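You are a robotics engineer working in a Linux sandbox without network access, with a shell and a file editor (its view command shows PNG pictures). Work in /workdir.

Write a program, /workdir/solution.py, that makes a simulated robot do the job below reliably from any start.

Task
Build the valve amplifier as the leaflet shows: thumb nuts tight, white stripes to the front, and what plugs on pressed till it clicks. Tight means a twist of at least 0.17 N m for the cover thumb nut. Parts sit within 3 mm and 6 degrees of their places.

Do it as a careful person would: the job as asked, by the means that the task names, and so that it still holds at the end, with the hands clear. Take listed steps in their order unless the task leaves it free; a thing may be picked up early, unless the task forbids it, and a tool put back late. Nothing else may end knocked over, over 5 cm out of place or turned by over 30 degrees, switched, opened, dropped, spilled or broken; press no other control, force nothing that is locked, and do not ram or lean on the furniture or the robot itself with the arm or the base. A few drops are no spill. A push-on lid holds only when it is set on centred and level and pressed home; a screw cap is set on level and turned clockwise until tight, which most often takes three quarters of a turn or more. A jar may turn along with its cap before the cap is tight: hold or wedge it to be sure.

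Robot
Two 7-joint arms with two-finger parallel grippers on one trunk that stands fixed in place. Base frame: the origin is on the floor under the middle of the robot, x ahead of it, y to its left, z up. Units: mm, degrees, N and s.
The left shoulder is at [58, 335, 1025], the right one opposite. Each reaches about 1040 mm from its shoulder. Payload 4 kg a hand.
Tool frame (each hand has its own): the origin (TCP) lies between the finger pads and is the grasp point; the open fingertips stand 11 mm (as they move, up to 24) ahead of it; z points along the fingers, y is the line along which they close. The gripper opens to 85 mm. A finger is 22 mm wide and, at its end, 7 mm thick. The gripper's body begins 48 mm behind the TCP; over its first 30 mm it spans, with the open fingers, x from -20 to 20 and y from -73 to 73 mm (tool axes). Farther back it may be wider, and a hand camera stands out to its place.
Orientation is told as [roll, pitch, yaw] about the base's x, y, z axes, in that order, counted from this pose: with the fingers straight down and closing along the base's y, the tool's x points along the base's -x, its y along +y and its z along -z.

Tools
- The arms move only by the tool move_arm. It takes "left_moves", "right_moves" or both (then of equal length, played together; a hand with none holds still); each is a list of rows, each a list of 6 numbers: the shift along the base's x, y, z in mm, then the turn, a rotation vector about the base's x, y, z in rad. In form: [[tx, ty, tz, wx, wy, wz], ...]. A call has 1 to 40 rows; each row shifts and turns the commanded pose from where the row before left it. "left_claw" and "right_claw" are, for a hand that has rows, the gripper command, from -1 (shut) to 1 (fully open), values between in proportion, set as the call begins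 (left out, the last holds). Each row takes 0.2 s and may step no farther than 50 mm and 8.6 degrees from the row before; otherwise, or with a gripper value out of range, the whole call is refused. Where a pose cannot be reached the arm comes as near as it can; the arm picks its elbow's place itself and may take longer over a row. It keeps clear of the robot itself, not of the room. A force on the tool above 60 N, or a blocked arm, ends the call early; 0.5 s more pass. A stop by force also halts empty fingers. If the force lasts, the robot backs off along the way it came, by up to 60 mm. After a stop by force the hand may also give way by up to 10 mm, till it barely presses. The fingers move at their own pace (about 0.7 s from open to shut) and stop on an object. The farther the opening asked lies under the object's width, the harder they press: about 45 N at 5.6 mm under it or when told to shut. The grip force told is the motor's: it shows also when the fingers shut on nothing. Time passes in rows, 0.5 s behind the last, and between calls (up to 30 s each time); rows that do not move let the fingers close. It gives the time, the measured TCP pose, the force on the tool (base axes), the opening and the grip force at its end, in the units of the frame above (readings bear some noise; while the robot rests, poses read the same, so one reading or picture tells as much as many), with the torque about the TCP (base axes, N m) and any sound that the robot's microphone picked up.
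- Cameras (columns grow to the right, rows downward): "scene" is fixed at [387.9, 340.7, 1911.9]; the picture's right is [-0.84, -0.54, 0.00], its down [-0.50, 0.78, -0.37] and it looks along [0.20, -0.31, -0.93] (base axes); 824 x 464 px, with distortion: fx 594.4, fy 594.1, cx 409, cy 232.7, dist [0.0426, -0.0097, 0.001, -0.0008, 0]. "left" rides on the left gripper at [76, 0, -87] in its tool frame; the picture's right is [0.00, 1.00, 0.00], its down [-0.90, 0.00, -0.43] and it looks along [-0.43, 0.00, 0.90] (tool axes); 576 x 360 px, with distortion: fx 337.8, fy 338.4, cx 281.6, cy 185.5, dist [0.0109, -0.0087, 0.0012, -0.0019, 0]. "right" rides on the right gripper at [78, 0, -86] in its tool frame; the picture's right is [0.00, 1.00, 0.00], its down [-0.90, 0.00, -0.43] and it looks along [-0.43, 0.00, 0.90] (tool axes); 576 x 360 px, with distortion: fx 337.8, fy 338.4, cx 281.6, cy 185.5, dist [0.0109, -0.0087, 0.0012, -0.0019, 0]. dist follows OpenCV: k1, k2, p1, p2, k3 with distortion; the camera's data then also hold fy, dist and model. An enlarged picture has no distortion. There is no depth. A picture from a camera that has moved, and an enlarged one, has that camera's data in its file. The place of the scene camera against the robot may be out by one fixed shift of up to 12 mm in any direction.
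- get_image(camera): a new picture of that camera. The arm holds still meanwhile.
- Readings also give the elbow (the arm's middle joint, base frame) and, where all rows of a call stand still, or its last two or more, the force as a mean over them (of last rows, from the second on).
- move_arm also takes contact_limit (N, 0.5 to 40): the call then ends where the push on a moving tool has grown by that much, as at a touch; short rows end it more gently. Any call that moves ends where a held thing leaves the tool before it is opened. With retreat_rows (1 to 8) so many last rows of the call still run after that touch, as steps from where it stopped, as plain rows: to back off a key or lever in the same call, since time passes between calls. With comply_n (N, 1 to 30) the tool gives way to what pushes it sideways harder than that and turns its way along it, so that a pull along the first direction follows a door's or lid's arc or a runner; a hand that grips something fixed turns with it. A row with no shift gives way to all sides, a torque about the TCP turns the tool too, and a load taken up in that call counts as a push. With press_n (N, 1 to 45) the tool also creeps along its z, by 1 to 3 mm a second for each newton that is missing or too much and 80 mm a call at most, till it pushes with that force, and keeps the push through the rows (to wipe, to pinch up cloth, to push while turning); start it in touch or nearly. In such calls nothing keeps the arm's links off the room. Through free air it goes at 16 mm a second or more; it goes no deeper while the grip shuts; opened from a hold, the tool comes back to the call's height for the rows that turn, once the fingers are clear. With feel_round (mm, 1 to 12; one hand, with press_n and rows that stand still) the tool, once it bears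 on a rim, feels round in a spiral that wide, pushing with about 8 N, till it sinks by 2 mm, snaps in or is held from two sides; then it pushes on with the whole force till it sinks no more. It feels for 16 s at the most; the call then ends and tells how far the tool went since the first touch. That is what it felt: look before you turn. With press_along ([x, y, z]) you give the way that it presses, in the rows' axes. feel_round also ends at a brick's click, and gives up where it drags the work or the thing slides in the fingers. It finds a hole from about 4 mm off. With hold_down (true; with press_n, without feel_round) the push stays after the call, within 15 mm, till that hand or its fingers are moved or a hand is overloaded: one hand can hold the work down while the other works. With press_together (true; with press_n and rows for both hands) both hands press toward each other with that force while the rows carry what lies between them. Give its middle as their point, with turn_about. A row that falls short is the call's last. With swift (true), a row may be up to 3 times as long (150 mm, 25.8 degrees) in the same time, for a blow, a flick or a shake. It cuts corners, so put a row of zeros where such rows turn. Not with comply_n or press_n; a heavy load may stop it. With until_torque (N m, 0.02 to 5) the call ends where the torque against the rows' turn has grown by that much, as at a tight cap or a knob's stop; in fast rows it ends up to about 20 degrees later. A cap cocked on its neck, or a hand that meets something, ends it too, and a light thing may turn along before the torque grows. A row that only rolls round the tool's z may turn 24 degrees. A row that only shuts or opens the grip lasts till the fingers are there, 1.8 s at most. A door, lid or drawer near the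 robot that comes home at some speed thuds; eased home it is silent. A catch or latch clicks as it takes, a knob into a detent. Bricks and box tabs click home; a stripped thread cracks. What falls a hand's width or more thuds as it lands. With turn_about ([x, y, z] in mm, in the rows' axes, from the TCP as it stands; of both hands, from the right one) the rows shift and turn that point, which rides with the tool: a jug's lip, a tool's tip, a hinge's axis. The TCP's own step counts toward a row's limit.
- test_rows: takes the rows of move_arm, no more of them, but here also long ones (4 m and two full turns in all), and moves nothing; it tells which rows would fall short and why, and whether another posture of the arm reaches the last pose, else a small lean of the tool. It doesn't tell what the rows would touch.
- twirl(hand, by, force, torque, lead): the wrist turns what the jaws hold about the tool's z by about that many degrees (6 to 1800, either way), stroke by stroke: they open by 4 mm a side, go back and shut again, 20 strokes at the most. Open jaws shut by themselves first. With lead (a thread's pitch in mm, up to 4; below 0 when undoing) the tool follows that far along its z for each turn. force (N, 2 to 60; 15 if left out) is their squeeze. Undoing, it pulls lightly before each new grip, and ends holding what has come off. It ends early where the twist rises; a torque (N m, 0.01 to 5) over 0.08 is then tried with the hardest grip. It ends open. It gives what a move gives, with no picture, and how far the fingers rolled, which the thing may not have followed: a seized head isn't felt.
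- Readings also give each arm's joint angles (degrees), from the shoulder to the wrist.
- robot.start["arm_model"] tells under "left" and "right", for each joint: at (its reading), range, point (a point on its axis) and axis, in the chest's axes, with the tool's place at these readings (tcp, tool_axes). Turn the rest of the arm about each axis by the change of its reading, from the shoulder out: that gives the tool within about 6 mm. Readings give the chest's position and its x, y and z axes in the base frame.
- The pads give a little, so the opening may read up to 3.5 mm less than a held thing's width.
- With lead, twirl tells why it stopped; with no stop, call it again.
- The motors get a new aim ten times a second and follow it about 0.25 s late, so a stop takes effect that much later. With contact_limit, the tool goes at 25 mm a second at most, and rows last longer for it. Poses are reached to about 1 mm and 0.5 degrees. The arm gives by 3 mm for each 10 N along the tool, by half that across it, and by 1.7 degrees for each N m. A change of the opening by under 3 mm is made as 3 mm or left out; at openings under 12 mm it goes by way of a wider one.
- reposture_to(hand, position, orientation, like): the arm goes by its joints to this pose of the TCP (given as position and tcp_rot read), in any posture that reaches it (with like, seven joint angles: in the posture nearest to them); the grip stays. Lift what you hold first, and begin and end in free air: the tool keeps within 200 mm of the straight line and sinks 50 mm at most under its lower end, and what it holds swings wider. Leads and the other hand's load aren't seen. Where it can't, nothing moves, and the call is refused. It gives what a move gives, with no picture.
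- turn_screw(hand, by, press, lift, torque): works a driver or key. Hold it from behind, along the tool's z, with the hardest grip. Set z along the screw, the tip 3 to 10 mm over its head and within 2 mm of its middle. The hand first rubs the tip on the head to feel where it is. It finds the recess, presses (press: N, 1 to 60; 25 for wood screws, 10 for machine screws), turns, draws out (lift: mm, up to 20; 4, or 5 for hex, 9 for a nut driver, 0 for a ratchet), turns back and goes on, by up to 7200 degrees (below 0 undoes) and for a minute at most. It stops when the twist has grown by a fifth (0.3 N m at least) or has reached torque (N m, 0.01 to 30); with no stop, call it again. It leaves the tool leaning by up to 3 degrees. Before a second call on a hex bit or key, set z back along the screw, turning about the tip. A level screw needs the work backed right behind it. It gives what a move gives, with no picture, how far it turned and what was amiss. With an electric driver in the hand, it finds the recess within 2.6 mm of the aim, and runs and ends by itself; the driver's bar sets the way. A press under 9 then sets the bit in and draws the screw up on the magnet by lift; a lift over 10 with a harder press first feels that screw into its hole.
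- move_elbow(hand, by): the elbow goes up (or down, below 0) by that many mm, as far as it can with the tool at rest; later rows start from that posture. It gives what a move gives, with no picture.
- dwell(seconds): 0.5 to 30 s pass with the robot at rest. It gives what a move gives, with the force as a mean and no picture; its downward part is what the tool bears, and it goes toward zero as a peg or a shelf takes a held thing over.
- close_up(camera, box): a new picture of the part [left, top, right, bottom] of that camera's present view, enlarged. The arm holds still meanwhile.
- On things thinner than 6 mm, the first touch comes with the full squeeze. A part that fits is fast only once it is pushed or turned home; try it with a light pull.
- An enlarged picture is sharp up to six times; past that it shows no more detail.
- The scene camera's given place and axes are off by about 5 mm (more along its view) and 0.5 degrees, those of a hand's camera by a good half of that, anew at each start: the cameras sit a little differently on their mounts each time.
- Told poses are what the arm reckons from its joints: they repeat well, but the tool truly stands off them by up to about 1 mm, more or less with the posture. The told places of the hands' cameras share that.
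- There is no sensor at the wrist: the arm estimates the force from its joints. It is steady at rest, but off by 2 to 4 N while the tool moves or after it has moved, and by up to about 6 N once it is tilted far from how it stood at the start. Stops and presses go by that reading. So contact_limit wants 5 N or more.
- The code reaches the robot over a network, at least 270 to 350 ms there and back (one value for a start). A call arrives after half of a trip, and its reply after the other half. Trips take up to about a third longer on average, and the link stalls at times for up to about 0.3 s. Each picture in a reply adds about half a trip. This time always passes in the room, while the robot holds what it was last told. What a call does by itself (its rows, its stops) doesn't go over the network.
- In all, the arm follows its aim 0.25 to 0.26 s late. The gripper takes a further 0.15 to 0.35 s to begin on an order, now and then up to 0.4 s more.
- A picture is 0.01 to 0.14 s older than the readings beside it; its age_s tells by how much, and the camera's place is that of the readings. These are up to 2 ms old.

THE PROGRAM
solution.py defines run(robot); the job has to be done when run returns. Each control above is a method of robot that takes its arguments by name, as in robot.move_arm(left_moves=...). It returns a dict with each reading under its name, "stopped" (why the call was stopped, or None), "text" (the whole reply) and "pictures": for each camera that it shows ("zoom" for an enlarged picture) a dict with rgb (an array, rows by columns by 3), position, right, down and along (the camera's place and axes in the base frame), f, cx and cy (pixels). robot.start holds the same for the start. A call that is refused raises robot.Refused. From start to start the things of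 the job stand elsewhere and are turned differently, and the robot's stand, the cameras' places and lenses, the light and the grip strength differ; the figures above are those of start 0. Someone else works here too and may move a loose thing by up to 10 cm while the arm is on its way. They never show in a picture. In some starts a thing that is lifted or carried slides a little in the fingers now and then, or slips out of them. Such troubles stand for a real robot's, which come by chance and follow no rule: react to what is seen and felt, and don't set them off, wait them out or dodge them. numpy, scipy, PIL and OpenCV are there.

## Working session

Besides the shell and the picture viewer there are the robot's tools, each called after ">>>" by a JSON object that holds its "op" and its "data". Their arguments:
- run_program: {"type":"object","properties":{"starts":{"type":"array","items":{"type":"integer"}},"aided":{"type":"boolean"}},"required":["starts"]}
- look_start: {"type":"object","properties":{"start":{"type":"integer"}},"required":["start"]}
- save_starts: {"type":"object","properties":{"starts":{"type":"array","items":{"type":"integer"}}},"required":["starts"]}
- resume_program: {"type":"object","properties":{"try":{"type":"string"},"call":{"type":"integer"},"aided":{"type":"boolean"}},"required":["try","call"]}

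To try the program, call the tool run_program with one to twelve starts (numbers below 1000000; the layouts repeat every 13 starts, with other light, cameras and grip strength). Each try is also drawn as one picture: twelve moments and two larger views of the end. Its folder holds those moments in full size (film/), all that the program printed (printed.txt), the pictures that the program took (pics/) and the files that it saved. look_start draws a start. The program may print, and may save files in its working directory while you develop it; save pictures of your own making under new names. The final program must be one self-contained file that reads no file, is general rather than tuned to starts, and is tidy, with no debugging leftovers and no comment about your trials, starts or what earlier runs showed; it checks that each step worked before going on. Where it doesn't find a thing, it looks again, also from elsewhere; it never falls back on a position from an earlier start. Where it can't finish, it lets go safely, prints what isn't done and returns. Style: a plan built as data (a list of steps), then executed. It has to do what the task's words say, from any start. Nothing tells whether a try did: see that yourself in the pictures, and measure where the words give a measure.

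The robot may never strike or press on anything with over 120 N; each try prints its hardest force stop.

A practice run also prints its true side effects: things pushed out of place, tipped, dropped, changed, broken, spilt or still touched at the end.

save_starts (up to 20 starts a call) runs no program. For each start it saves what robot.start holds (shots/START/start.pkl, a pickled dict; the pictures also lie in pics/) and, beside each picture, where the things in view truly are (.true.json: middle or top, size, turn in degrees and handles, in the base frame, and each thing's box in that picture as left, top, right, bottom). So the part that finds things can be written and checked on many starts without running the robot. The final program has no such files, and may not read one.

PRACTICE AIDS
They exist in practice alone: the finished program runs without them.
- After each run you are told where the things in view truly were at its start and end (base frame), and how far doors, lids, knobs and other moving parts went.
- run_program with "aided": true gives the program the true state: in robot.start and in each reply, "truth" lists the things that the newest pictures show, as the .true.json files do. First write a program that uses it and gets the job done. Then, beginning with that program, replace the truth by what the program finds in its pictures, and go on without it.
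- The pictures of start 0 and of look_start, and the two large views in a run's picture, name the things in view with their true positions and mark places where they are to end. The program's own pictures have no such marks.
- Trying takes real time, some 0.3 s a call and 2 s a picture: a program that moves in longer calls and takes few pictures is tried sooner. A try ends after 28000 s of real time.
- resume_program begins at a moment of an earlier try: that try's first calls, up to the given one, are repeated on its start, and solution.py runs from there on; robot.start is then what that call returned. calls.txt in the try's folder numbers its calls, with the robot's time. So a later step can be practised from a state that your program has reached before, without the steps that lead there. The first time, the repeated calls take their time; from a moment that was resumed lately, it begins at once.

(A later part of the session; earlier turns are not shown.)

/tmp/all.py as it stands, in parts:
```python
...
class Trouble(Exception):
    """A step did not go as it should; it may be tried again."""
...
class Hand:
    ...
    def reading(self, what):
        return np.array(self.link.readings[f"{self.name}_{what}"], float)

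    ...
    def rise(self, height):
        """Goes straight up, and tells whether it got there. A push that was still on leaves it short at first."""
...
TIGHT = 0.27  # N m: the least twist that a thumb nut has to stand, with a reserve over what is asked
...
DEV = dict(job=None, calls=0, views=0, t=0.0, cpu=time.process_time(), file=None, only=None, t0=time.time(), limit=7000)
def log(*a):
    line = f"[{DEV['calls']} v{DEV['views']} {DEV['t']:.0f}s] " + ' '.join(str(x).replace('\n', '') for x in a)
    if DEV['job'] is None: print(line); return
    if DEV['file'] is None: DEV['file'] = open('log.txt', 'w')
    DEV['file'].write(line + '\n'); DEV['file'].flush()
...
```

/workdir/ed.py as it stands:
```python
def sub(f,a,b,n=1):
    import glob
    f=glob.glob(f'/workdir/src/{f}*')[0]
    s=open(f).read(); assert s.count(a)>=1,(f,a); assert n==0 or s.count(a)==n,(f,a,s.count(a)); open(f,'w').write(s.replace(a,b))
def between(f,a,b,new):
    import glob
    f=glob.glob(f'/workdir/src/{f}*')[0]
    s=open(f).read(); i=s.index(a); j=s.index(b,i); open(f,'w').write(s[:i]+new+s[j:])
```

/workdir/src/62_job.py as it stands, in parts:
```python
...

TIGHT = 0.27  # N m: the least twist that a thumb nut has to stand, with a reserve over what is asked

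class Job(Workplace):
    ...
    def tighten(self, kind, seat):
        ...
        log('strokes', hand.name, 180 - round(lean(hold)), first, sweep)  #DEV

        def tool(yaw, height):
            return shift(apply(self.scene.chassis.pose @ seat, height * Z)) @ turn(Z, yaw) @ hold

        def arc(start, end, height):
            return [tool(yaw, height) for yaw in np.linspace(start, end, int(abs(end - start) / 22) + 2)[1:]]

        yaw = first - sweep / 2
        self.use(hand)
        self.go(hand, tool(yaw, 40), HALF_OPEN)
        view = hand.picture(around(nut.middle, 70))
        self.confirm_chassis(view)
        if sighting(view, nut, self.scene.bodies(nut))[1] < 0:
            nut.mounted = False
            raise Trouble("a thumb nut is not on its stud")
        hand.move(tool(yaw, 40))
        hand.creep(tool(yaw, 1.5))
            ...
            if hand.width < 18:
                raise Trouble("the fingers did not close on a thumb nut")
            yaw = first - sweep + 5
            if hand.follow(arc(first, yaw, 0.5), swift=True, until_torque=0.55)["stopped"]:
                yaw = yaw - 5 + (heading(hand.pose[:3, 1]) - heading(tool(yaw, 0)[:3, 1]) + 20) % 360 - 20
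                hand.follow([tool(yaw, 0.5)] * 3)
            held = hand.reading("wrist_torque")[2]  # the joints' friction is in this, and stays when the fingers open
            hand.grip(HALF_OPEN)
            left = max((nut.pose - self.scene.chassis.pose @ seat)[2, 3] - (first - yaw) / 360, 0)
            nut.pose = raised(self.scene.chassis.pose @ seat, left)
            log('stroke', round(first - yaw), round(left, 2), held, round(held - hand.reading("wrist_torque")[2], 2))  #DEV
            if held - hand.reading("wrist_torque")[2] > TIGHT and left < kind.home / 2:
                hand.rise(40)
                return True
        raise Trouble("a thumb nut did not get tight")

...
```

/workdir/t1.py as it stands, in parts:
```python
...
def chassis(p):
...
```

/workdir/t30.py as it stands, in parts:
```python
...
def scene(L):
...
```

```bash
cd /workdir; awk -F'[][ ]' '$2>=335 && $2<=480' runs/020_start145/log.txt | grep -vE "    mv|chassis 0|review False|^\[[^]]*\] $" | cut -c1-175 | head -70
```

```text
[335 v63 708s] stroke 135 1.88 -0.35 0.12
[339 v63 718s] stroke 135 1.5 0.08 0.28
[340 v63 719s] PRINT done: tighten thumb nut 2
[340 v63 719s] == done; next: put on fuse carrier 1 cpu 55 real 1922
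[340 v63 719s] plan fuse carrier [ 631.  -393.4  771.2] 90 right 17.1 margin 9.0 w 18 tilts 30 60 to [751.2  -9.5 833.9] 0 True
[342 v64 727s] review True fuse carrier 89 [ 631.  -393.4  771.2] [-3.7  2.2 -0.2] 0.8 49 4.6 2.8
[345 v65 730s] at grasp 0.72 37 4.3 [ 0.5  0.1 -0.2 -0.1  0.3  0.5] hand off [ 0.8 -0.4 -0.8]
[346 v65 732s] PRINT   the fingers did not close on the fuse carrier
[348 v65 737s] plan fuse carrier [ 627.8 -391.1  770.8] 89 right 20.6 margin 9.0 w 18 tilts 51 38 to [751.2  -9.5 833.9] 0 True
[351 v66 745s] review True fuse carrier 90 [ 627.8 -391.1  770.8] [7.  4.6 0.4] 0.24 16 1.6 0.1
[351 v66 745s] searched [('fuse carrier', array([ 633., -385.,  771.]), 91)]
[351 v66 745s] plan fuse carrier [ 632.7 -384.8  771.1] 91 right 15.3 margin 9.0 w 18 tilts 61 30 to [751.2  -9.5 833.9] 0 True
[353 v67 749s] review True fuse carrier 91 [ 632.7 -384.8  771.1] [-0.  -0.3 -0. ] 0.79 56 3.5 3.6
[356 v68 752s] at grasp 0.86 81 3.4 [ 0.3  0.1 -0.3  0.1 -0.1  0.3] hand off [ 0.6 -0.7  0.3]
[360 v69 761s] held 0.72 68 [[ 0.1 -0.  -0.1] [ 0.2  0.2 -0. ]] 0.84 80 [[ 3.4 -0.  -1.4] [ 0.1 -2.1  0.1]]
[360 v69 761s] line up [ 1.1  3.8 34.4] 1.7 4.5
[362 v70 764s] held 0.77 73 [[-0.1 -0.1  0.1] [ 0.  -0.1  0. ]] 0.68 63 [[ 3.4 -0.2 -1.4] [ 0.1 -3.3  0.2]]
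[362 v70 764s] line up [-0.1  0.2 24.4] 0.3 0.29
[364 v70 768s]   call move_arm {'contact_limit': 7} stopped in row 6 (right hand): the force on the tool changed by as much as was asked; the commanded pose now l [] [1.7, 3.4
[364 v70 768s] lowered 12.9
[365 v70 769s]   call move_arm {'press_n': 28, 'press_along': [0, 0, -1]} None [] [-2.2, 1.4, 12.1] 17.2 []
[366 v70 770s]   call move_arm {'press_n': 37, 'press_along': [0, 0, -1]} None ['heard: snap'] [-6.3, 0.3, 23.0] 17.2 []
[367 v70 772s]   call move_arm {'press_n': 6, 'press_along': [0, 0, -1]} None [] [0.4, 3.6, 8.5] 17.2 []
[371 v71 776s] check fuse carrier True 0.89 62 [-0.4  0.6  0.6] 0.3 4.2
[371 v71 776s] PRINT done: put on fuse carrier 1
[371 v71 776s] == done; next: put on capacitor 1 cpu 61 real 2078
[371 v71 776s] plan capacitor [576.8 334.9 801.1] 0 left 2.8 margin 9.0 w 30 tilts 20 20 to [746.7  42.1 822.4] 0 True
[373 v72 785s] review True capacitor 0 [576.8 334.9 801.1] [-2.4 -0.5 -0.1] 0.94 153 4.4 4.0
[373 v72 785s] stripe 134 True 10 0.0
[374 v73 785s] other driver valve [577.2 194.1 799.9] [-3.1  0.6 -0.1] 0.8 75
[374 v73 785s] stripe 153 True 10 0.0
[375 v74 785s] other driver valve [656.6 264.2 799.7] [-2.4  0.1  0.1] 0.79 75
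[375 v74 785s] stripe 112 True 10 0.0
[376 v75 785s] other power valve [574.2 264.5 809.7] [-0. -0. -0.] 0.61 55
[376 v75 785s] stripe 149 True 10 0.0
[377 v76 785s] other power valve [655.9 193.3 809.7] [-2.   1.1  0.3] 0.66 66
[377 v76 785s] stripe 4 False 10 2.0
[378 v77 785s] other power valve [656.7 334.4 809.7] [-2.4 -0.3  0.1] 0.71 57
[378 v77 785s] stripe 118 True 10 1.0
[378 v77 785s] plan capacitor [574.3 334.4 800.9] 0 left 3.3 margin 9.0 w 30 tilts 20 20 to [746.7  42.1 822.4] 0 True
[381 v78 802s] review True capacitor 0 [574.3 334.4 800.9] [ 1.3  0.6 -0.3] 0.97 113 4.0 3.7
[384 v79 806s] at grasp 0.92 137 3.5 [ 0.1  0.3  0.  -0.2  0.   0.2] hand off [ 0.  -0.4  0. ]
[388 v80 813s] held 0.9 133 [[-0.1  0.   0.2] [ 0.2 -0.2 -0.1]] 0.5 79 [[-6.2  0.3  4.9] [-0.1  7.6  0.3]]
[388 v80 813s] line up [-1.4 -0.6 25.6] 0.6 1.58
[390 v81 815s] held 0.9 134 [[-0.   0.   0.1] [ 0.1 -0.  -0.1]] 0.9 134 [[ 0.   0.  -0.1] [ 0.   0.   0.3]]
[390 v81 815s] line up [-0.3  0.2 16. ] 0.4 0.33
[392 v81 820s] lowered 3.2
[393 v81 821s]   call move_arm {'press_n': 28, 'press_along': [0, 0, -1]} None [] [-9.4, 5.5, 21.5] 29.9 []
[394 v81 823s]   call move_arm {'press_n': 37, 'press_along': [0, 0, -1]} None ['heard: snap'] [-17.1, 6.3, 33.3] 29.9 []
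[395 v81 824s]   call move_arm {'press_n': 6, 'press_along': [0, 0, -1]} None [] [-7.2, 2.2, 9.9] 29.9 []
[399 v82 829s] stripe 0 False 0 0.0
[399 v82 829s] check capacitor False 0.81 116 [-0.1  0.2  1.2] 0.5 0.0
[401 v83 832s] stripe 116 True 10 0.0
[401 v83 832s] check capacitor True 0.95 252 [ 0.3 -0.6  1.8] 0.7 2.7
[401 v83 832s] PRINT done: put on capacitor 1
[401 v83 832s] == done; next: put on capacitor 2 cpu 68 real 2200
[401 v83 832s] plan power valve [654.  194.4 810. ] 0 left 0.4 margin 9.0 w 28 tilts 0 0 to [576.7 334.8 777.2] 0 False
[403 v84 842s] review True power valve 0 [654.  194.4 810. ] [ 2.2  0.1 -0.2] 0.68 48 2.9 2.6
[406 v85 847s] at grasp 0.51 39 1.8 [-0.1  0.2  0.2 -0.4  0.2  0. ] hand off [ 0.4 -0.1 -0.2]
[410 v86 853s] holder 0.61 52 [-0.9 -0.  -0. ]
[410 v86 853s] held 0.68 53 [[ 0.1 -0.   0.5] [ 0.   0.6 -0. ]] 0.43 37 [[ -6.2   0.  -11.2] [  0.2 -14.6   0.5]]
[410 v86 853s] line up [ 0.5  0.3 27.3] 0.9 0.75
[412 v87 855s] holder 0.66 49 [-0.2 -0.5 -0. ]
[412 v87 855s] held 0.62 50 [[-0.   0.   0.2] [ 0.1  0.4 -0. ]] 0.49 40 [[ -5.6  -0.1 -13.9] [ -0.  -17.1  -0.1]]
[412 v87 855s] line up [-0.3 -0.3 16.3] 0.5 0.51
[414 v87 860s]   call move_arm {'contact_limit': 7} stopped in row 10 (left hand): the force on the tool changed by as much as was asked; the commanded pose now l [] [-2.1, 1.
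[414 v87 860s] lowered 1.7
[416 v87 863s] plan capacitor [713.2 217.7 777.6] 90 left 34.5 margin 3.0 w 29 tilts 33 60 to [655.8 193.4 777.2] 0 False
[418 v88 868s] review True capacitor 91 [713.2 217.7 777.6] [-1.3 -0.1  0. ] 0.83 114 2.8 2.5
[418 v88 868s] plan capacitor [712.  217.6 777.6] 91 right 36.4 margin 3.0 w 30 tilts 41 52 to [655.8 193.4 777.2] 0 False
```

```bash
cd /workdir; for s in 144 146 148 149; do grep -B5 "PRINT done: tighten" runs/020_start$s/log.txt | grep -E "mv|stroke|call" | sed 's/ at \[[^]]*\]//' | cut -c1-170; echo; done; cat runs/020_start14*/log.txt | grep "] stroke " | awk '$5>100 && $6>0.5 {print $8}' | python3 -c "
import sys,numpy as np
a=np.array([float(x) for x in sys.stdin]); print(len(a),a.mean(),a.std(),np.sort(a)[-8:])"
```

```text
[151 v27 327s]     mv l 6 {'swift': True, 'orque': 0.55} err [-4.4 -4.2 -0.5] 40.1 F [ 2.2  1.  -0.1] Mz -0.31 w 24.0 q [  9  52 -14  60   6  48  15] 
[152 v27 329s]     mv l 3 {} err [ 0.  -1.  -0.4] 1.3 F [ 0.6 -2.  -0.6] Mz 0.58 w 24.3 q [  8  53 -16  58   6  50  19] 
[153 v27 330s]     mv l 1 {'_claw': -0.06} err [0.1 0.1 0.2] 0.5 F [ 1.7  0.2 -0.7] Mz 0.14 w 40.0 q [  8  53 -16  58   6  50  20] 
[153 v27 330s] stroke 80 0 0.58 0.44
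[154 v27 332s]     mv l 2 {} err [-0.1 -0.2  0.7] 0.5 F [ 0.8  0.  -0.6] Mz -0.04 w 40.0 q [  8  51 -16  54   6  55  20] 
[240 v34 518s]     mv r 1 {'_claw': -1.0} err [-0.1  0.5 -0.1] 0.1 F [0.3 1.3 1.4] Mz 0.24 w 24.0 q [ -4  72 -56  27  31  84  68] 
[241 v34 521s]     mv r 7 {'swift': True, 'orque': 0.55} err [0.  0.2 0.7] 0.4 F [-3.7  1.1 -0.7] Mz 0.07 w 24.0 q [ 39  68  61  37 -36  80 -58] 
[242 v34 523s]     mv r 1 {'_claw': -0.06} err [0.1 0.1 0.7] 0.2 F [ 0.3  1.  -1.8] Mz -0.25 w 40.0 q [ 39  68  61  37 -36  80 -58] 
[242 v34 523s] stroke 135 0.0 0.07 0.32
[243 v34 524s]     mv r 2 {} err [-0.5  0.1 -0.6] 0.3 F [ 0.8  1.2 -2.6] Mz -0.27 w 40.0 q [ 37  66  61  31 -34  86 -59] 

[139 v27 316s]     mv l 1 {'_claw': -1.0} err [ 0.5 -0.8 -0.6] 0.4 F [ 2.4 -3.3  3.9] Mz 0.18 w 23.9 q [ 37  68  56  33 -30  82 -66] 
[140 v27 321s]     mv l 7 {'swift': True, 'orque': 0.55} err [0.4 0.  0.5] 0.8 F [-3.1 -0.4  2.4] Mz 0.44 w 25.5 q [ -8  71 -62  35  38  79  58] 
[141 v27 322s]     mv l 1 {'_claw': -0.06} err [ 0.  -0.9 -0.6] 0.3 F [-0.1 -0.4  1.6] Mz 0.04 w 39.9 q [ -8  71 -62  36  38  78  59] 
[141 v27 322s] stroke 135 0 0.44 0.4
[142 v27 324s]     mv l 2 {} err [ 0.  -0.4 -0.1] 0.3 F [ 0.3 -1.6  1.1] Mz -0.13 w 39.9 q [ -6  69 -62  30  36  84  60] 
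[230 v33 529s]     mv r 6 {'swift': True, 'orque': 0.55} err [-2.4 -3.9  0.5] 21.0 F [-1.6  0.1  0.9] Mz 0.06 w 23.9 q [ 47  58  43  59 -16  51 -43] 
[231 v33 530s]     mv r 3 {} err [-0.5 -0.7  0.8] 1.2 F [-2.8 -2.1  1.1] Mz 0.55 w 24.3 q [ 47  60  45  55 -16  56 -48] 
[232 v33 531s]     mv r 1 {'_claw': -0.06} err [ 0.3  0.  -0.3] 0.5 F [-1.4 -1.   1. ] Mz 0.17 w 39.9 q [ 47  60  45  55 -16  56 -49] 
[232 v33 531s] stroke 109 0.14 0.55 0.38
[233 v33 533s]     mv r 2 {} err [ 0.2 -0.3 -0. ] 0.5 F [-1.4 -0.4  1.2] Mz 0.3 w 39.9 q [ 46  58  45  52 -15  61 -48] 

[314 v52 697s]     mv r 1 {'_claw': -1.0} err [ 0.1 -0.2 -0.6] 0.8 F [-0.6 -1.3 -0.4] Mz 0.36 w 24.5 q [ -3  72 -57  26  33  85  69] 
[315 v52 701s]     mv r 7 {'swift': True, 'orque': 0.55} err [-0.  -0.5 -0.1] 0.8 F [-2.2 -4.7  1.5] Mz 0.51 w 24.5 q [ 40  68  60  37 -35  79 -58] 
[316 v52 703s]     mv r 1 {'_claw': -0.06} err [ 1.   0.6 -0.6] 0.5 F [ 0.3 -1.1  1. ] Mz -0.05 w 40.0 q [ 40  68  60  37 -35  78 -58] 
[316 v52 703s] stroke 135 0 0.51 0.56
[317 v52 704s]     mv r 2 {} err [ 1.   0.2 -0.4] 0.5 F [-0.3 -0.7 -0.7] Mz 0.01 w 40.0 q [ 38  66  60  32 -34  84 -59] 

[156 v30 356s]     mv l 6 {'swift': True, 'orque': 0.55} err [ -8.5 -13.8   0.3] 85.4 F [-4.  -1.6  0.6] Mz 0.22 w 24.5 q [ 37  50  22  68   1  40 -38] 
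[157 v30 358s]     mv l 3 {} err [-0.9 -1.5  0.5] 1.1 F [-8.1 -2.3 -0.7] Mz 0.65 w 24.8 q [ 35  49  20  69   1  38 -34] 
[158 v30 360s]     mv l 1 {'_claw': -0.06} err [-0.9 -1.5  0.6] 0.9 F [-1.7 -0.9 -2.1] Mz 0.26 w 40.0 q [ 35  49  20  69   1  38 -34] 
[158 v30 360s] stroke 45 0 0.65 0.39
[159 v30 361s]     mv l 2 {} err [1.  0.4 0.1] 0.4 F [-0.9  0.6 -1.1] Mz 0.11 w 40.0 q [ 34  47  19  66   2  42 -32] 

170 -0.00911764705882353 0.09603209166605602 [0.14 0.15 0.15 0.17 0.19 0.21 0.24 0.28]
```

```bash
cd /workdir; python3 - <<'E'
from ed import *
between('62',"            left = max((nut.pose","        raise Trouble(\"a thumb nut did not get tight\")",'''            twists.append(held - hand.reading("wrist_torque")[2])
            log('stroke', round(first - yaw), held, round(twists[-1], 2))  #DEV
            if min(twists[-2:]) > TIGHT:
                nut.pose = self.scene.chassis.pose @ seat
                return hand.rise(40)
''')
sub('62',"        yaw = first - sweep / 2\n","        yaw, twists = first - sweep / 2, [0]\n")
sub('62',"TIGHT = 0.27  # N m: the least twist that a thumb nut has to stand, with a reserve over what is asked","TIGHT = 0.25  # N m: the twist that a thumb nut has to stand twice running, with a reserve over what is asked")
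E
awk -F'[][ ]' '$2>=418 && $2<=515' runs/020_start145/log.txt | grep -vE "    mv|chassis 0|review False|^\[[^]]*\] $" | cut -c1-175 | head -70;  awk -F'[][ ]' '$2>=345 && $2<=346' runs/020_start145/log.txt | cut -c1-175
```

```text
[418 v88 868s] review True capacitor 91 [713.2 217.7 777.6] [-1.3 -0.1  0. ] 0.83 114 2.8 2.5
[418 v88 868s] plan capacitor [712.  217.6 777.6] 91 right 36.4 margin 3.0 w 30 tilts 41 52 to [655.8 193.4 777.2] 0 False
[421 v89 880s] review True capacitor 88 [712.  217.6 777.6] [-0.4  0.7 -0.2] 0.69 98 3.7 3.6
[424 v90 884s] at grasp 0.75 155 3.5 [ 0.6 -0.4 -0.9  0.4 -0.5  0.7] hand off [ 0.7 -0.6 -1.1]
[429 v91 894s] holder 0.61 67 [-6.3  1.6 -0.1]
[429 v91 894s] held 0.57 126 [[-0.5 -1.1 -0.3] [-0.5 -0.3 -0. ]] 0.63 139 [[ 1.8 -0.8 -1.3] [-0.6 -0.2 -0.4]]
[429 v91 894s] line up [ 6.1 -1.9 27.5] 0.5 6.5
[431 v92 896s] holder 0.74 61 [-0.5 -0.   0.1]
[431 v92 896s] held 0.55 108 [[-0.3 -0.   0.1] [-0.2  0.   0. ]] 0.65 129 [[ 2.4  0.4 -0.9] [-0.6 -1.2 -0.4]]
[431 v92 896s] line up [ 3.1 -1.2 14.7] 1.4 3.52
[433 v93 898s] holder 0.66 52 [-0.4  0.1 -0. ]
[433 v93 898s] held 0.61 118 [[-0.2  0.  -0.1] [-0.3  0.4 -0. ]] 0.6 117 [[-0.2 -0.  -0.1] [-0.3  1.1  0.1]]
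[433 v93 898s] line up [ 0.2  0.1 15.9] 0.3 0.34
[435 v93 902s]   call move_arm {'contact_limit': 7} stopped in row 10 (right hand): the force on the tool changed by as much as was asked; the commanded pose now  [] [4.2, 0.9
[435 v93 902s] lowered 5.7
[437 v94 904s] holder 0.69 57 [ 0.9  0.1 -0. ]
[437 v94 904s] held 0.64 128 [[ 0.5  0.4  0. ] [ 0.1 -0.   0. ]] 0.64 128 [[ 0.8  0.5 -0. ] [ 0.2  0.   0.1]]
[437 v94 904s] line up [-0.7  0.3 19.1] 0.4 0.85
[439 v95 905s] holder 0.71 55 [-0.4 -0.1 -0. ]
[439 v95 905s] held 0.63 123 [[ 0.2  0.1 -0. ] [ 0.2  0.1 -0. ]] 0.63 123 [[ 0.4  0.1 -0. ] [ 0.2  0.1 -0. ]]
[439 v95 905s] line up [ 0.5 -0.  16.4] 0.1 0.55
[441 v95 910s]   call move_arm {'contact_limit': 7} stopped in row 10 (right hand): the force on the tool changed by as much as was asked; the commanded pose now  [] [0.6, 2.8
[441 v95 910s] lowered 5.4
[442 v95 918s]   call move_arm {'press_n': 9, 'press_along': [0, 0, -1], 'feel_round': 4} stopped in row 3 (right hand): it sank and bears again, or is held from two sides; th
[442 v95 918s] felt -2.6 [ 4.1 -2.3]
[443 v95 918s] lowered -2.4
[445 v95 921s] plan capacitor [653.2 192.8 800.6] 0 right 3.9 margin 9.0 w 30 tilts 20 20 to [755.4 -61.5 823.8] 0 True
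[447 v96 925s] review True capacitor 0 [653.2 192.8 800.6] [-1.7  0.9  0.1] 0.96 155 4.4 3.8
[447 v96 925s] stripe 0 False 0 0.0
[450 v97 933s] review True capacitor 0 [651.5 193.7 800.7] [2.7 0.1 0.3] 0.82 133 4.6 4.0
[450 v97 933s] stripe 51 False 10 0.0
[452 v98 938s] review True capacitor 0 [654.2 193.8 801. ] [-0.1 -2.4 -0.1] 0.96 155 3.6 3.4
[452 v98 938s] stripe 0 False 0 0.0
[454 v99 943s] review True capacitor 0 [654.1 191.4 800.9] [1.  2.  0.1] 0.95 153 4.5 3.9
[454 v99 943s] stripe 0 False 0 0.0
[456 v100 946s] review True capacitor 0 [655.1 193.4 801. ] [-0.5 -1.  -0.1] 0.91 148 4.0 4.0
[456 v100 946s] stripe 0 False 0 0.0
[456 v100 946s] PRINT   a capacitor could not be seen well enough
[457 v100 949s] plan capacitor [654.6 192.4 801. ] 0 left 4.0 margin 9.0 w 30 tilts 30 30 to [755.4 -61.5 823.8] 0 True
[459 v101 952s] review True capacitor 0 [654.6 192.4 801. ] [-0.1  0.6 -0.1] 0.92 149 4.2 4.1
[459 v101 952s] stripe 0 False 0 0.0
[461 v102 954s] review True capacitor 0 [654.5 193.  800.9] [0.8 0.7 0.3] 0.82 138 4.5 4.4
[461 v102 954s] stripe 54 False 10 0.0
[463 v103 958s] review True capacitor 0 [655.3 193.7 801.2] [-1.  -2.4 -0.3] 0.96 158 3.9 3.6
[463 v103 958s] stripe 0 False 0 0.0
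[465 v104 962s] review True capacitor 0 [654.3 191.3 800.9] [0.6 1.8 0.2] 0.95 156 4.4 4.1
[465 v104 962s] stripe 0 False 0 0.0
[467 v105 965s] review True capacitor 0 [655.  193.1 801.1] [-0.5 -1.  -0.1] 0.92 150 3.9 4.0
[467 v105 965s] stripe 0 False 0 0.0
[467 v105 965s] PRINT   a capacitor could not be seen well enough
[468 v105 968s] plan capacitor [654.5 192.1 800.9] 0 left 4.0 margin 9.0 w 30 tilts 30 30 to [755.4 -61.5 823.8] 0 True
[470 v106 970s] review True capacitor 0 [654.5 192.1 800.9] [ 0.3  0.6 -0. ] 0.91 147 4.2 4.2
[470 v106 970s] stripe 0 False 0 0.0
[472 v107 973s] review True capacitor 0 [654.7 192.7 800.9] [0.4 1.  0.3] 0.82 139 4.5 4.4
[472 v107 973s] stripe 56 False 10 0.0
[474 v108 977s] review True capacitor 0 [655.2 193.7 801.2] [-0.4 -2.3 -0.3] 0.97 160 3.7 3.5
[474 v108 977s] stripe 0 False 0 0.0
[476 v109 981s] review True capacitor 0 [654.8 191.4 800.9] [0.4 1.9 0.3] 0.95 154 4.5 4.1
[476 v109 981s] stripe 0 False 0 0.0
[478 v110 984s] review True capacitor 0 [655.2 193.3 801.1] [-0.6 -0.8 -0.3] 0.89 144 3.9 3.9
[478 v110 984s] stripe 0 False 0 0.0
[478 v110 984s] PRINT   a capacitor could not be seen well enough
[479 v110 986s] plan capacitor [654.6 192.5 800.9] 0 left 4.1 margin 9.0 w 30 tilts 30 30 to [755.4 -61.5 823.8] 0 True
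[481 v111 989s] review True capacitor 0 [654.6 192.5 800.9] [0.2 0.6 0. ] 0.92 148 4.3 4.2
[481 v111 989s] stripe 0 False 0 0.0
[483 v112 992s] review True capacitor 0 [654.9 193.1 800.9] [0.4 0.8 0.3] 0.82 138 4.5 4.5
[483 v112 992s] stripe 60 False 10 0.0
[485 v113 996s] review True capacitor 0 [655.3 194.  801.2] [-1.  -2.6 -0.3] 0.97 157 3.8 3.6
[485 v113 996s] stripe 0 False 0 0.0
[487 v114 1000s] review True capacitor 0 [654.3 191.3 800.9] [0.5 2.1 0.1] 0.96 156 4.5 3.9
[345 v65 730s] at grasp 0.72 37 4.3 [ 0.5  0.1 -0.2 -0.1  0.3  0.5] hand off [ 0.8 -0.4 -0.8]
[346 v65 732s]     mv r 1 {'_claw': -1.0} at [ 602.5 -397.9  795. ] err [ 0.2 -0.1  3.9] 0.3 F [0.8 1.  7.4] Mz -0.23 w 0.0 q [  8  44  33 115 -95  34 -68] 
[346 v65 732s] 
[346 v65 732s] PRINT   the fingers did not close on the fuse carrier
```

```bash
cd /workdir; cat t30.py; cat t29.py 2>/dev/null | head -30; ls data | head -50
```

```text
from t18 import *
class FakeHand(Hand):
    def __init__(s,name,start):
        s.name=name; s.side=1 if name=='left' else -1
        s.arm=Kinematics(start['arm_model'][name],pose(np.transpose(start["chest axes"]), start["chest position"]))
        s.aim=tool_pose((400,500*s.side,1080),180,-10); s.parked=False; s.mishaps=[]; s.mount=shift(77,0,-87)
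        q,e=s.arm.postures([s.aim]); q=q.reshape(-1,7); e=e.ravel()-abs(q[:,6])/3; s.q=q[e.argmax()]
    @property
    def joints(s): return s.q
def scene(L):
    f=f'data/scene{L}.pkl'
    import os
    if not os.path.exists(f):
        VV,V,ch,tr=aligned(L); S=Scene([Evidence(v) for v in V],ch)
        pickle.dump({k:v for k,v in S.__dict__.items() if isinstance(v,np.ndarray)},open(f,'wb'))
    S=Scene.__new__(Scene); S.__dict__.update(pickle.load(open(f,'rb')))
    F=pickle.load(open(f'data/found{L}.pkl','rb')); S.chassis=Body(CHASSIS,F[-1][1])
    S.things=[Thing(KINDS[m].shape.plain,T,KINDS[m]) for m,T in F[:-1]]
    return S
def tl(T): return f"{np.degrees(np.arccos(min(1,-T[2,2]))):.0f}"
if __name__=='__main__':
  st=pickle.load(open('shots/1/start.pkl','rb')); H=[FakeHand(n,st) for n in ('left','right')]
  t=time.time(); print({k.name:len(holds_of(k).poses) for k in KINDS.values() if k.seats},time.time()-t)
  for L in map(int,sys.argv[1:]):
    S=scene(L); P=Planner(S,H); rng=np.random.default_rng(L); out=[]; t0=time.time()
    for t in S.things:
        if t.upright and t.kind.period==360:
            t.shape=t.kind.shape; t.pose=t.pose@turn(Z,(rng.uniform(-40,40) if t.kind.plug else rng.uniform(0,360))-90-heading(t.pose[:3,0]))
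    for k in KINDS.values():
        for seat in k.seats:
            place=Place(S.chassis.pose@seat,S.chassis,k.entry,k.gate,k.home)
            for _ in range(6):
                c=sorted([t for t in S.things if t.kind is k and not t.mounted],key=lambda t:not t.upright)
                for t in c:
                    m=P.next_move(t,place)
                    if m.cost<np.inf and m.margin>2: break
                    m2=P.clearing_move(t)
                    if m2.cost<np.inf: m=m2; t=m.thing; out.append('CLEAR'); break
                    if m.cost<np.inf: break
                else: out.append(f'**{k.name} FAIL at {t.middle.round()}**'); t.mounted=True; t.pose=place.pose; break
                (m.cost>18 or m.margin<5) and out.append(f"{t.kind.name[:3]}{'' if m.place is place else '>'+str(m.goal[:2,3].round())+('L' if lean(m.goal)>45 else '')}:{m.hand.name[0]}{m.cost:.0f}({tl(t.pose@m.grasp)}/{tl(m.goal@m.grasp)} m{m.margin:.0f})")
                t.pose=m.goal; t.shape=t.kind.shape if t.upright else t.kind.shape.plain
                if m.place is place: t.mounted=True; break
    print(L,round(time.time()-t0),' '.join(out),flush=True)
col0.pkl
col019.pkl
col1.pkl
col10.pkl
col11.pkl
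col12.pkl
col2.pkl
col3.pkl
col4.pkl
col5.pkl
col6.pkl
col7.pkl
col8.pkl
col9.pkl
colours.pkl
corr.pkl
found0.pkl
found1.pkl
found10.pkl
found11.pkl
found12.pkl
found2.pkl
found3.pkl
found4.pkl
found5.pkl
found6.pkl
found7.pkl
found8.pkl
found9.pkl
held.pkl
mounts.pkl
mounts1.pkl
scene0.pkl
scene1.pkl
scene10.pkl
scene11.pkl
scene12.pkl
scene2.pkl
scene3.pkl
scene4.pkl
scene5.pkl
scene6.pkl
scene7.pkl
scene8.pkl
scene9.pkl
set
truth0.pkl
truth1.pkl
truth10.pkl
truth11.pkl
```

```bash
cd /workdir && ls && wc -l src/*.py && cat cfg.txt && cat build.sh final.sh && cat src/60_work.py
```

```text
__pycache__
all.sh
ba.py
both.sh
build.sh
cfg.txt
cview.py
data
dev.py
e1.py
e2.py
e3.py
e4.py
e5.py
e6.py
ed.py
final.sh
gview.py
held.py
lg.sh
lib0.py
mkheld.py
mkset.py
mkset_.py
mont.py
old
pics
runs
shots
solution.py
src
start0
sv.py
t1.py
t10.py
t11.py
t12.py
t13.py
t14.py
t15.py
t16.py
t17.py
t18.py
t19.py
t2.py
t20.py
t21.py
t22.py
t23.py
t24.py
t25.py
t3.py
t30.py
t31.py
t32.py
t4.py
t40.py
t41.py
t42.py
t43.py
t44.py
t45.py
t46.py
t5.py
t50.py
t51.py
t52.py
t53.py
t6.py
t7.py
t8.py
t9.py
view
vv.py
xlib.py
    98 src/10_geom.py
   231 src/20_shape.py
   156 src/30_parts.py
   190 src/40_view.py
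   104 src/50_arm.py
    71 src/52_room.py
   394 src/53_find.py
   138 src/54_look.py
   229 src/55_hand.py
   270 src/57_plan.py
   179 src/60_work.py
   357 src/62_job.py
    63 src/90_dev.py
  2480 total
dict(tries=6,limit=5400)
#!/bin/bash
# build.sh [extra file]: concatenates src (and an experiment) into solution.py
cd /workdir; cat src/*.py $@ > solution.py; python3 -m py_compile solution.py && wc -l solution.py
#!/bin/bash
# the final program: without the dev file and the dev lines
cd /workdir; cat $(ls src/*.py | grep -v 90_dev) | grep -v '#DEV$' > solution.py; python3 -m py_compile solution.py && wc -l solution.py


# ---------------------------------------------------------------------------
# The workplace: getting about in it, and keeping track of what is in it
# ---------------------------------------------------------------------------

# From where a hand surveys its half of the table: the point that it looks at (x, and y to its own side),
# the camera's distance, and the tool's yaw and tilt.
SURVEY_STANCES = [(665, 230, 500, 0, 17), (688, 230, 580, 180, -21)]
FURTHER_STANCES = [(680, 20, 450, 180, -30), (690, 500, 480, 180, -21), (830, 260, 480, 180, -35), (540, 300, 450, 180, -5)]
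UNKNOWN_TABLE = Terrain(np.full(MAP_SIZE, TABLE_HEIGHT + 150, np.float32))


@dataclass(eq=False)
class Load:
    """A thing in a hand."""
    hand: Hand
    thing: Thing
    grasp: np.ndarray
    width: int
    troubles: int = 0

    @property
    def points(self):
        return np.vstack([gripper_points(self.width), apply(inverse(self.grasp), self.thing.kind.shape.hull(6))])

    @property
    def gripped(self):
        return abs(self.hand.width - self.width) < 5.5


class Workplace:
    """The two hands and what they know of the table."""

    def __init__(self, robot):
        self.link = Link(robot)
        self.hands = [Hand(self.link, name) for name in ("left", "right")]
        self.scene = self.planner = self.load = None
        self.troubled = False

    def terrain(self, *but):
        return self.scene.terrain(*but) if self.scene else UNKNOWN_TABLE

    def go(self, hand, T, width=None):
        """Takes a hand through free air. An empty one opens to the width on its way."""
        hand.parked = False
        if self.load and self.load.hand is hand:
            hand.travel(T, self.terrain(), self.load.points)
        else:
            openings = sorted(int(np.clip(opening, 0, 85)) for opening in (hand.width, width or hand.width))
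            hand.travel(T, self.terrain(), closing_points(*openings), width)

    def park(self, hand):
        if not hand.parked:
            self.go(hand, tool_pose((400, 500 * hand.side, 1080), 180, -10))
            hand.parked = True

    def use(self, hand):
        for other in self.hands:
            if other is not hand:
                self.park(other)

    def views_from(self, hand, stance):
        x, y, span, yaw, tilt = stance
        target = np.array([x, y * hand.side, TABLE_HEIGHT + MAT_THICKNESS])
        self.go(hand, hand.facing(tool_pose((0, 0, 0), yaw, tilt), target, span), HALF_OPEN)
        return hand.panorama()

    def look_from(self, target, towards, span):
        """Takes the hand that gets there most easily to where it sees a point from one side. Gives that hand."""
        terrain, options = self.terrain(), []
        for hand in self.hands:
            poses = hand.vantages(target, span, towards)
            poses = poses[(terrain.headroom(poses, gripper_points(60)) == 0) & (poses[:, 2, 2] < -0.4)]
            for T, ease in zip(poses, hand.arm.postures(poses)[1].max((0, 2))) if len(poses) else ():
                options += [(angle_between(hand.aim, T) / 60 + 3 * hand.parked + 20 / ease, hand, T)] if ease > 10 else []
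        if not options:
            return None
        _, hand, T = min(sorted(options, key=lambda option: option[0])[:5], key=lambda o: o[0] + o[1].strain(o[2]))
        self.use(hand)
        self.go(hand, T, 60)
        return hand

    def seek_chassis(self, groups):
        """The chassis, as each hand's group of views shows it. They grow by further views till they do."""
        further = list(itertools.product(FURTHER_STANCES, zip(self.hands, groups)))
        while not (chassis := find_chassis([Evidence(view) for views in groups for view in views], TABLE_HEIGHT)):
            if not further:
                raise Trouble("the chassis was not found")
            stance, (hand, views) = further.pop(0)
            self.use(hand)
            views += self.views_from(hand, stance)
        return chassis

    def survey(self):
        """Calibrates the cameras, and finds the chassis, the mat and all that lies around."""
        groups = [[view for stance in SURVEY_STANCES for view in self.views_from(hand, stance)] for hand in self.hands]
        for hand, views in zip(self.hands, groups):
            hand.calibrate(views)
        chassis = self.seek_chassis(groups)
        views = groups[0] + groups[1]
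        for _ in range(2):
            for hand, group, error in zip(self.hands, groups, camera_turns(groups, chassis)):
                hand.mount = hand.mount @ twist(np.r_[0, 0, 0, error], inverse(hand.mount)[:3, 3])
                for view in group:
                    hand.locate(view)
            chassis.pose = fit_chassis(views, chassis.pose)
        evidence = [Evidence(view) for view in views]
        self.scene = Scene(evidence, chassis)
        self.scene.search(evidence)
        self.planner = Planner(self.scene, self.hands)
        log('survey', chassis.pose[:3, 3], heading(chassis.pose[:3, 0]), [(k.name, self.scene.lacking(k)) for k in KINDS.values() if self.scene.lacking(k)])  #DEV
        return True

    def confirm_chassis(self, view, *extra):
        """Refits the chassis in a view. If it isn't there, finds it anew, which ends what the hand was doing."""
        if not follow_chassis(view, self.scene, extra):
            busy_first = sorted(self.hands, key=lambda hand: hand.parked)
            views = {hand: self.views_from(hand, SURVEY_STANCES[1]) for hand in busy_first}
            self.scene.move_chassis(self.seek_chassis([views[hand] for hand in self.hands]).pose)
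            raise Trouble("the chassis was not where it had been")

    def loose(self, kind):
        return [thing for thing in self.scene.things if thing.kind is kind and not thing.mounted]

    def hunt(self, kind, near=None):
        """Looks from one side after another till all things of a kind are known again."""
        views = []
        for towards in [direction(180, 8), direction(90, 28), direction(270, 28)] if near is not None else ():
            if hand := self.look_from(near, towards, 330):
                views.append(hand.picture(around(near, 130)))
                review(self.scene, views)
                if not self.scene.lacking(kind):
                    return
        hands = sorted(self.hands, key=lambda hand: hand.parked)
        for stance, hand in itertools.product(SURVEY_STANCES[::-1] + FURTHER_STANCES, hands):
            self.use(hand)
            views = views[-6:] + self.views_from(hand, stance)
            review(self.scene, views)
            if not self.scene.lacking(kind):
                return

    def study(self, thing):
        """Looks at a thing from one side after another till it is seen, with its stripe, or proves to be elsewhere."""
        blank = 0
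        for bearing in (180, 110, 250, 0, 145, 215) if thing.kind.plug else (0, 120, 240):
            towards = direction(bearing, 35) if thing.kind.plug else direction(bearing + 180, 20)
            if thing.lying:
                towards = unit(1.2 * Z + thing.pose[:3, 2] * (-1 if bearing == 120 else 1))
            if hand := self.look_from(thing.middle, towards, 300):
                view = hand.picture(around(thing.middle, 60))
                if not shows_well(view, thing, self.scene.bodies(thing), 0.4):
                    continue
                if thing not in review(self.scene, [view], thing):
                    return self.miss(thing)
                if not thing.kind.striped or lean(thing.pose) > 145 or read_stripe(view, thing, self.scene.bodies(thing)):
                    return self.read_others(hand) if thing.kind.plug else None
                blank += 1
        if blank < 2 or thing.kind.plug or not thing.upright:
            raise Trouble(f"a {thing.kind.name} could not be seen well enough")
        thing.pose = thing.overturned  # a knob with no stripe on top stands on its head

    def read_others(self, hand):
        """Reads the stripes of the other standing plugs that the hand's camera sees from where it is."""
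        for thing in self.scene.things:
            if thing.kind.plug and thing.upright and not thing.read and hand.sees(thing.pose[:3, 3], 400):
                view = hand.picture(around(thing.middle, 55))
                fit = self.scene.fit(thing, [view], 3)
                log('other', thing.kind.name, thing.middle, fit.pose[:3, 3] - thing.pose[:3, 3], round(fit.support, 2), fit.count)  #DEV
                if fit.support > 0.6 and fit.count > 50:
                    thing.pose = fit.pose
                    read_stripe(view, thing, self.scene.bodies(thing))

    def miss(self, thing):
        """Gives up a thing that is not where it was, and looks for it around there."""
        if thing in self.scene.things:
            self.scene.things.remove(thing)
        if self.scene.lacking(thing.kind):
            self.hunt(thing.kind, thing.middle)
```

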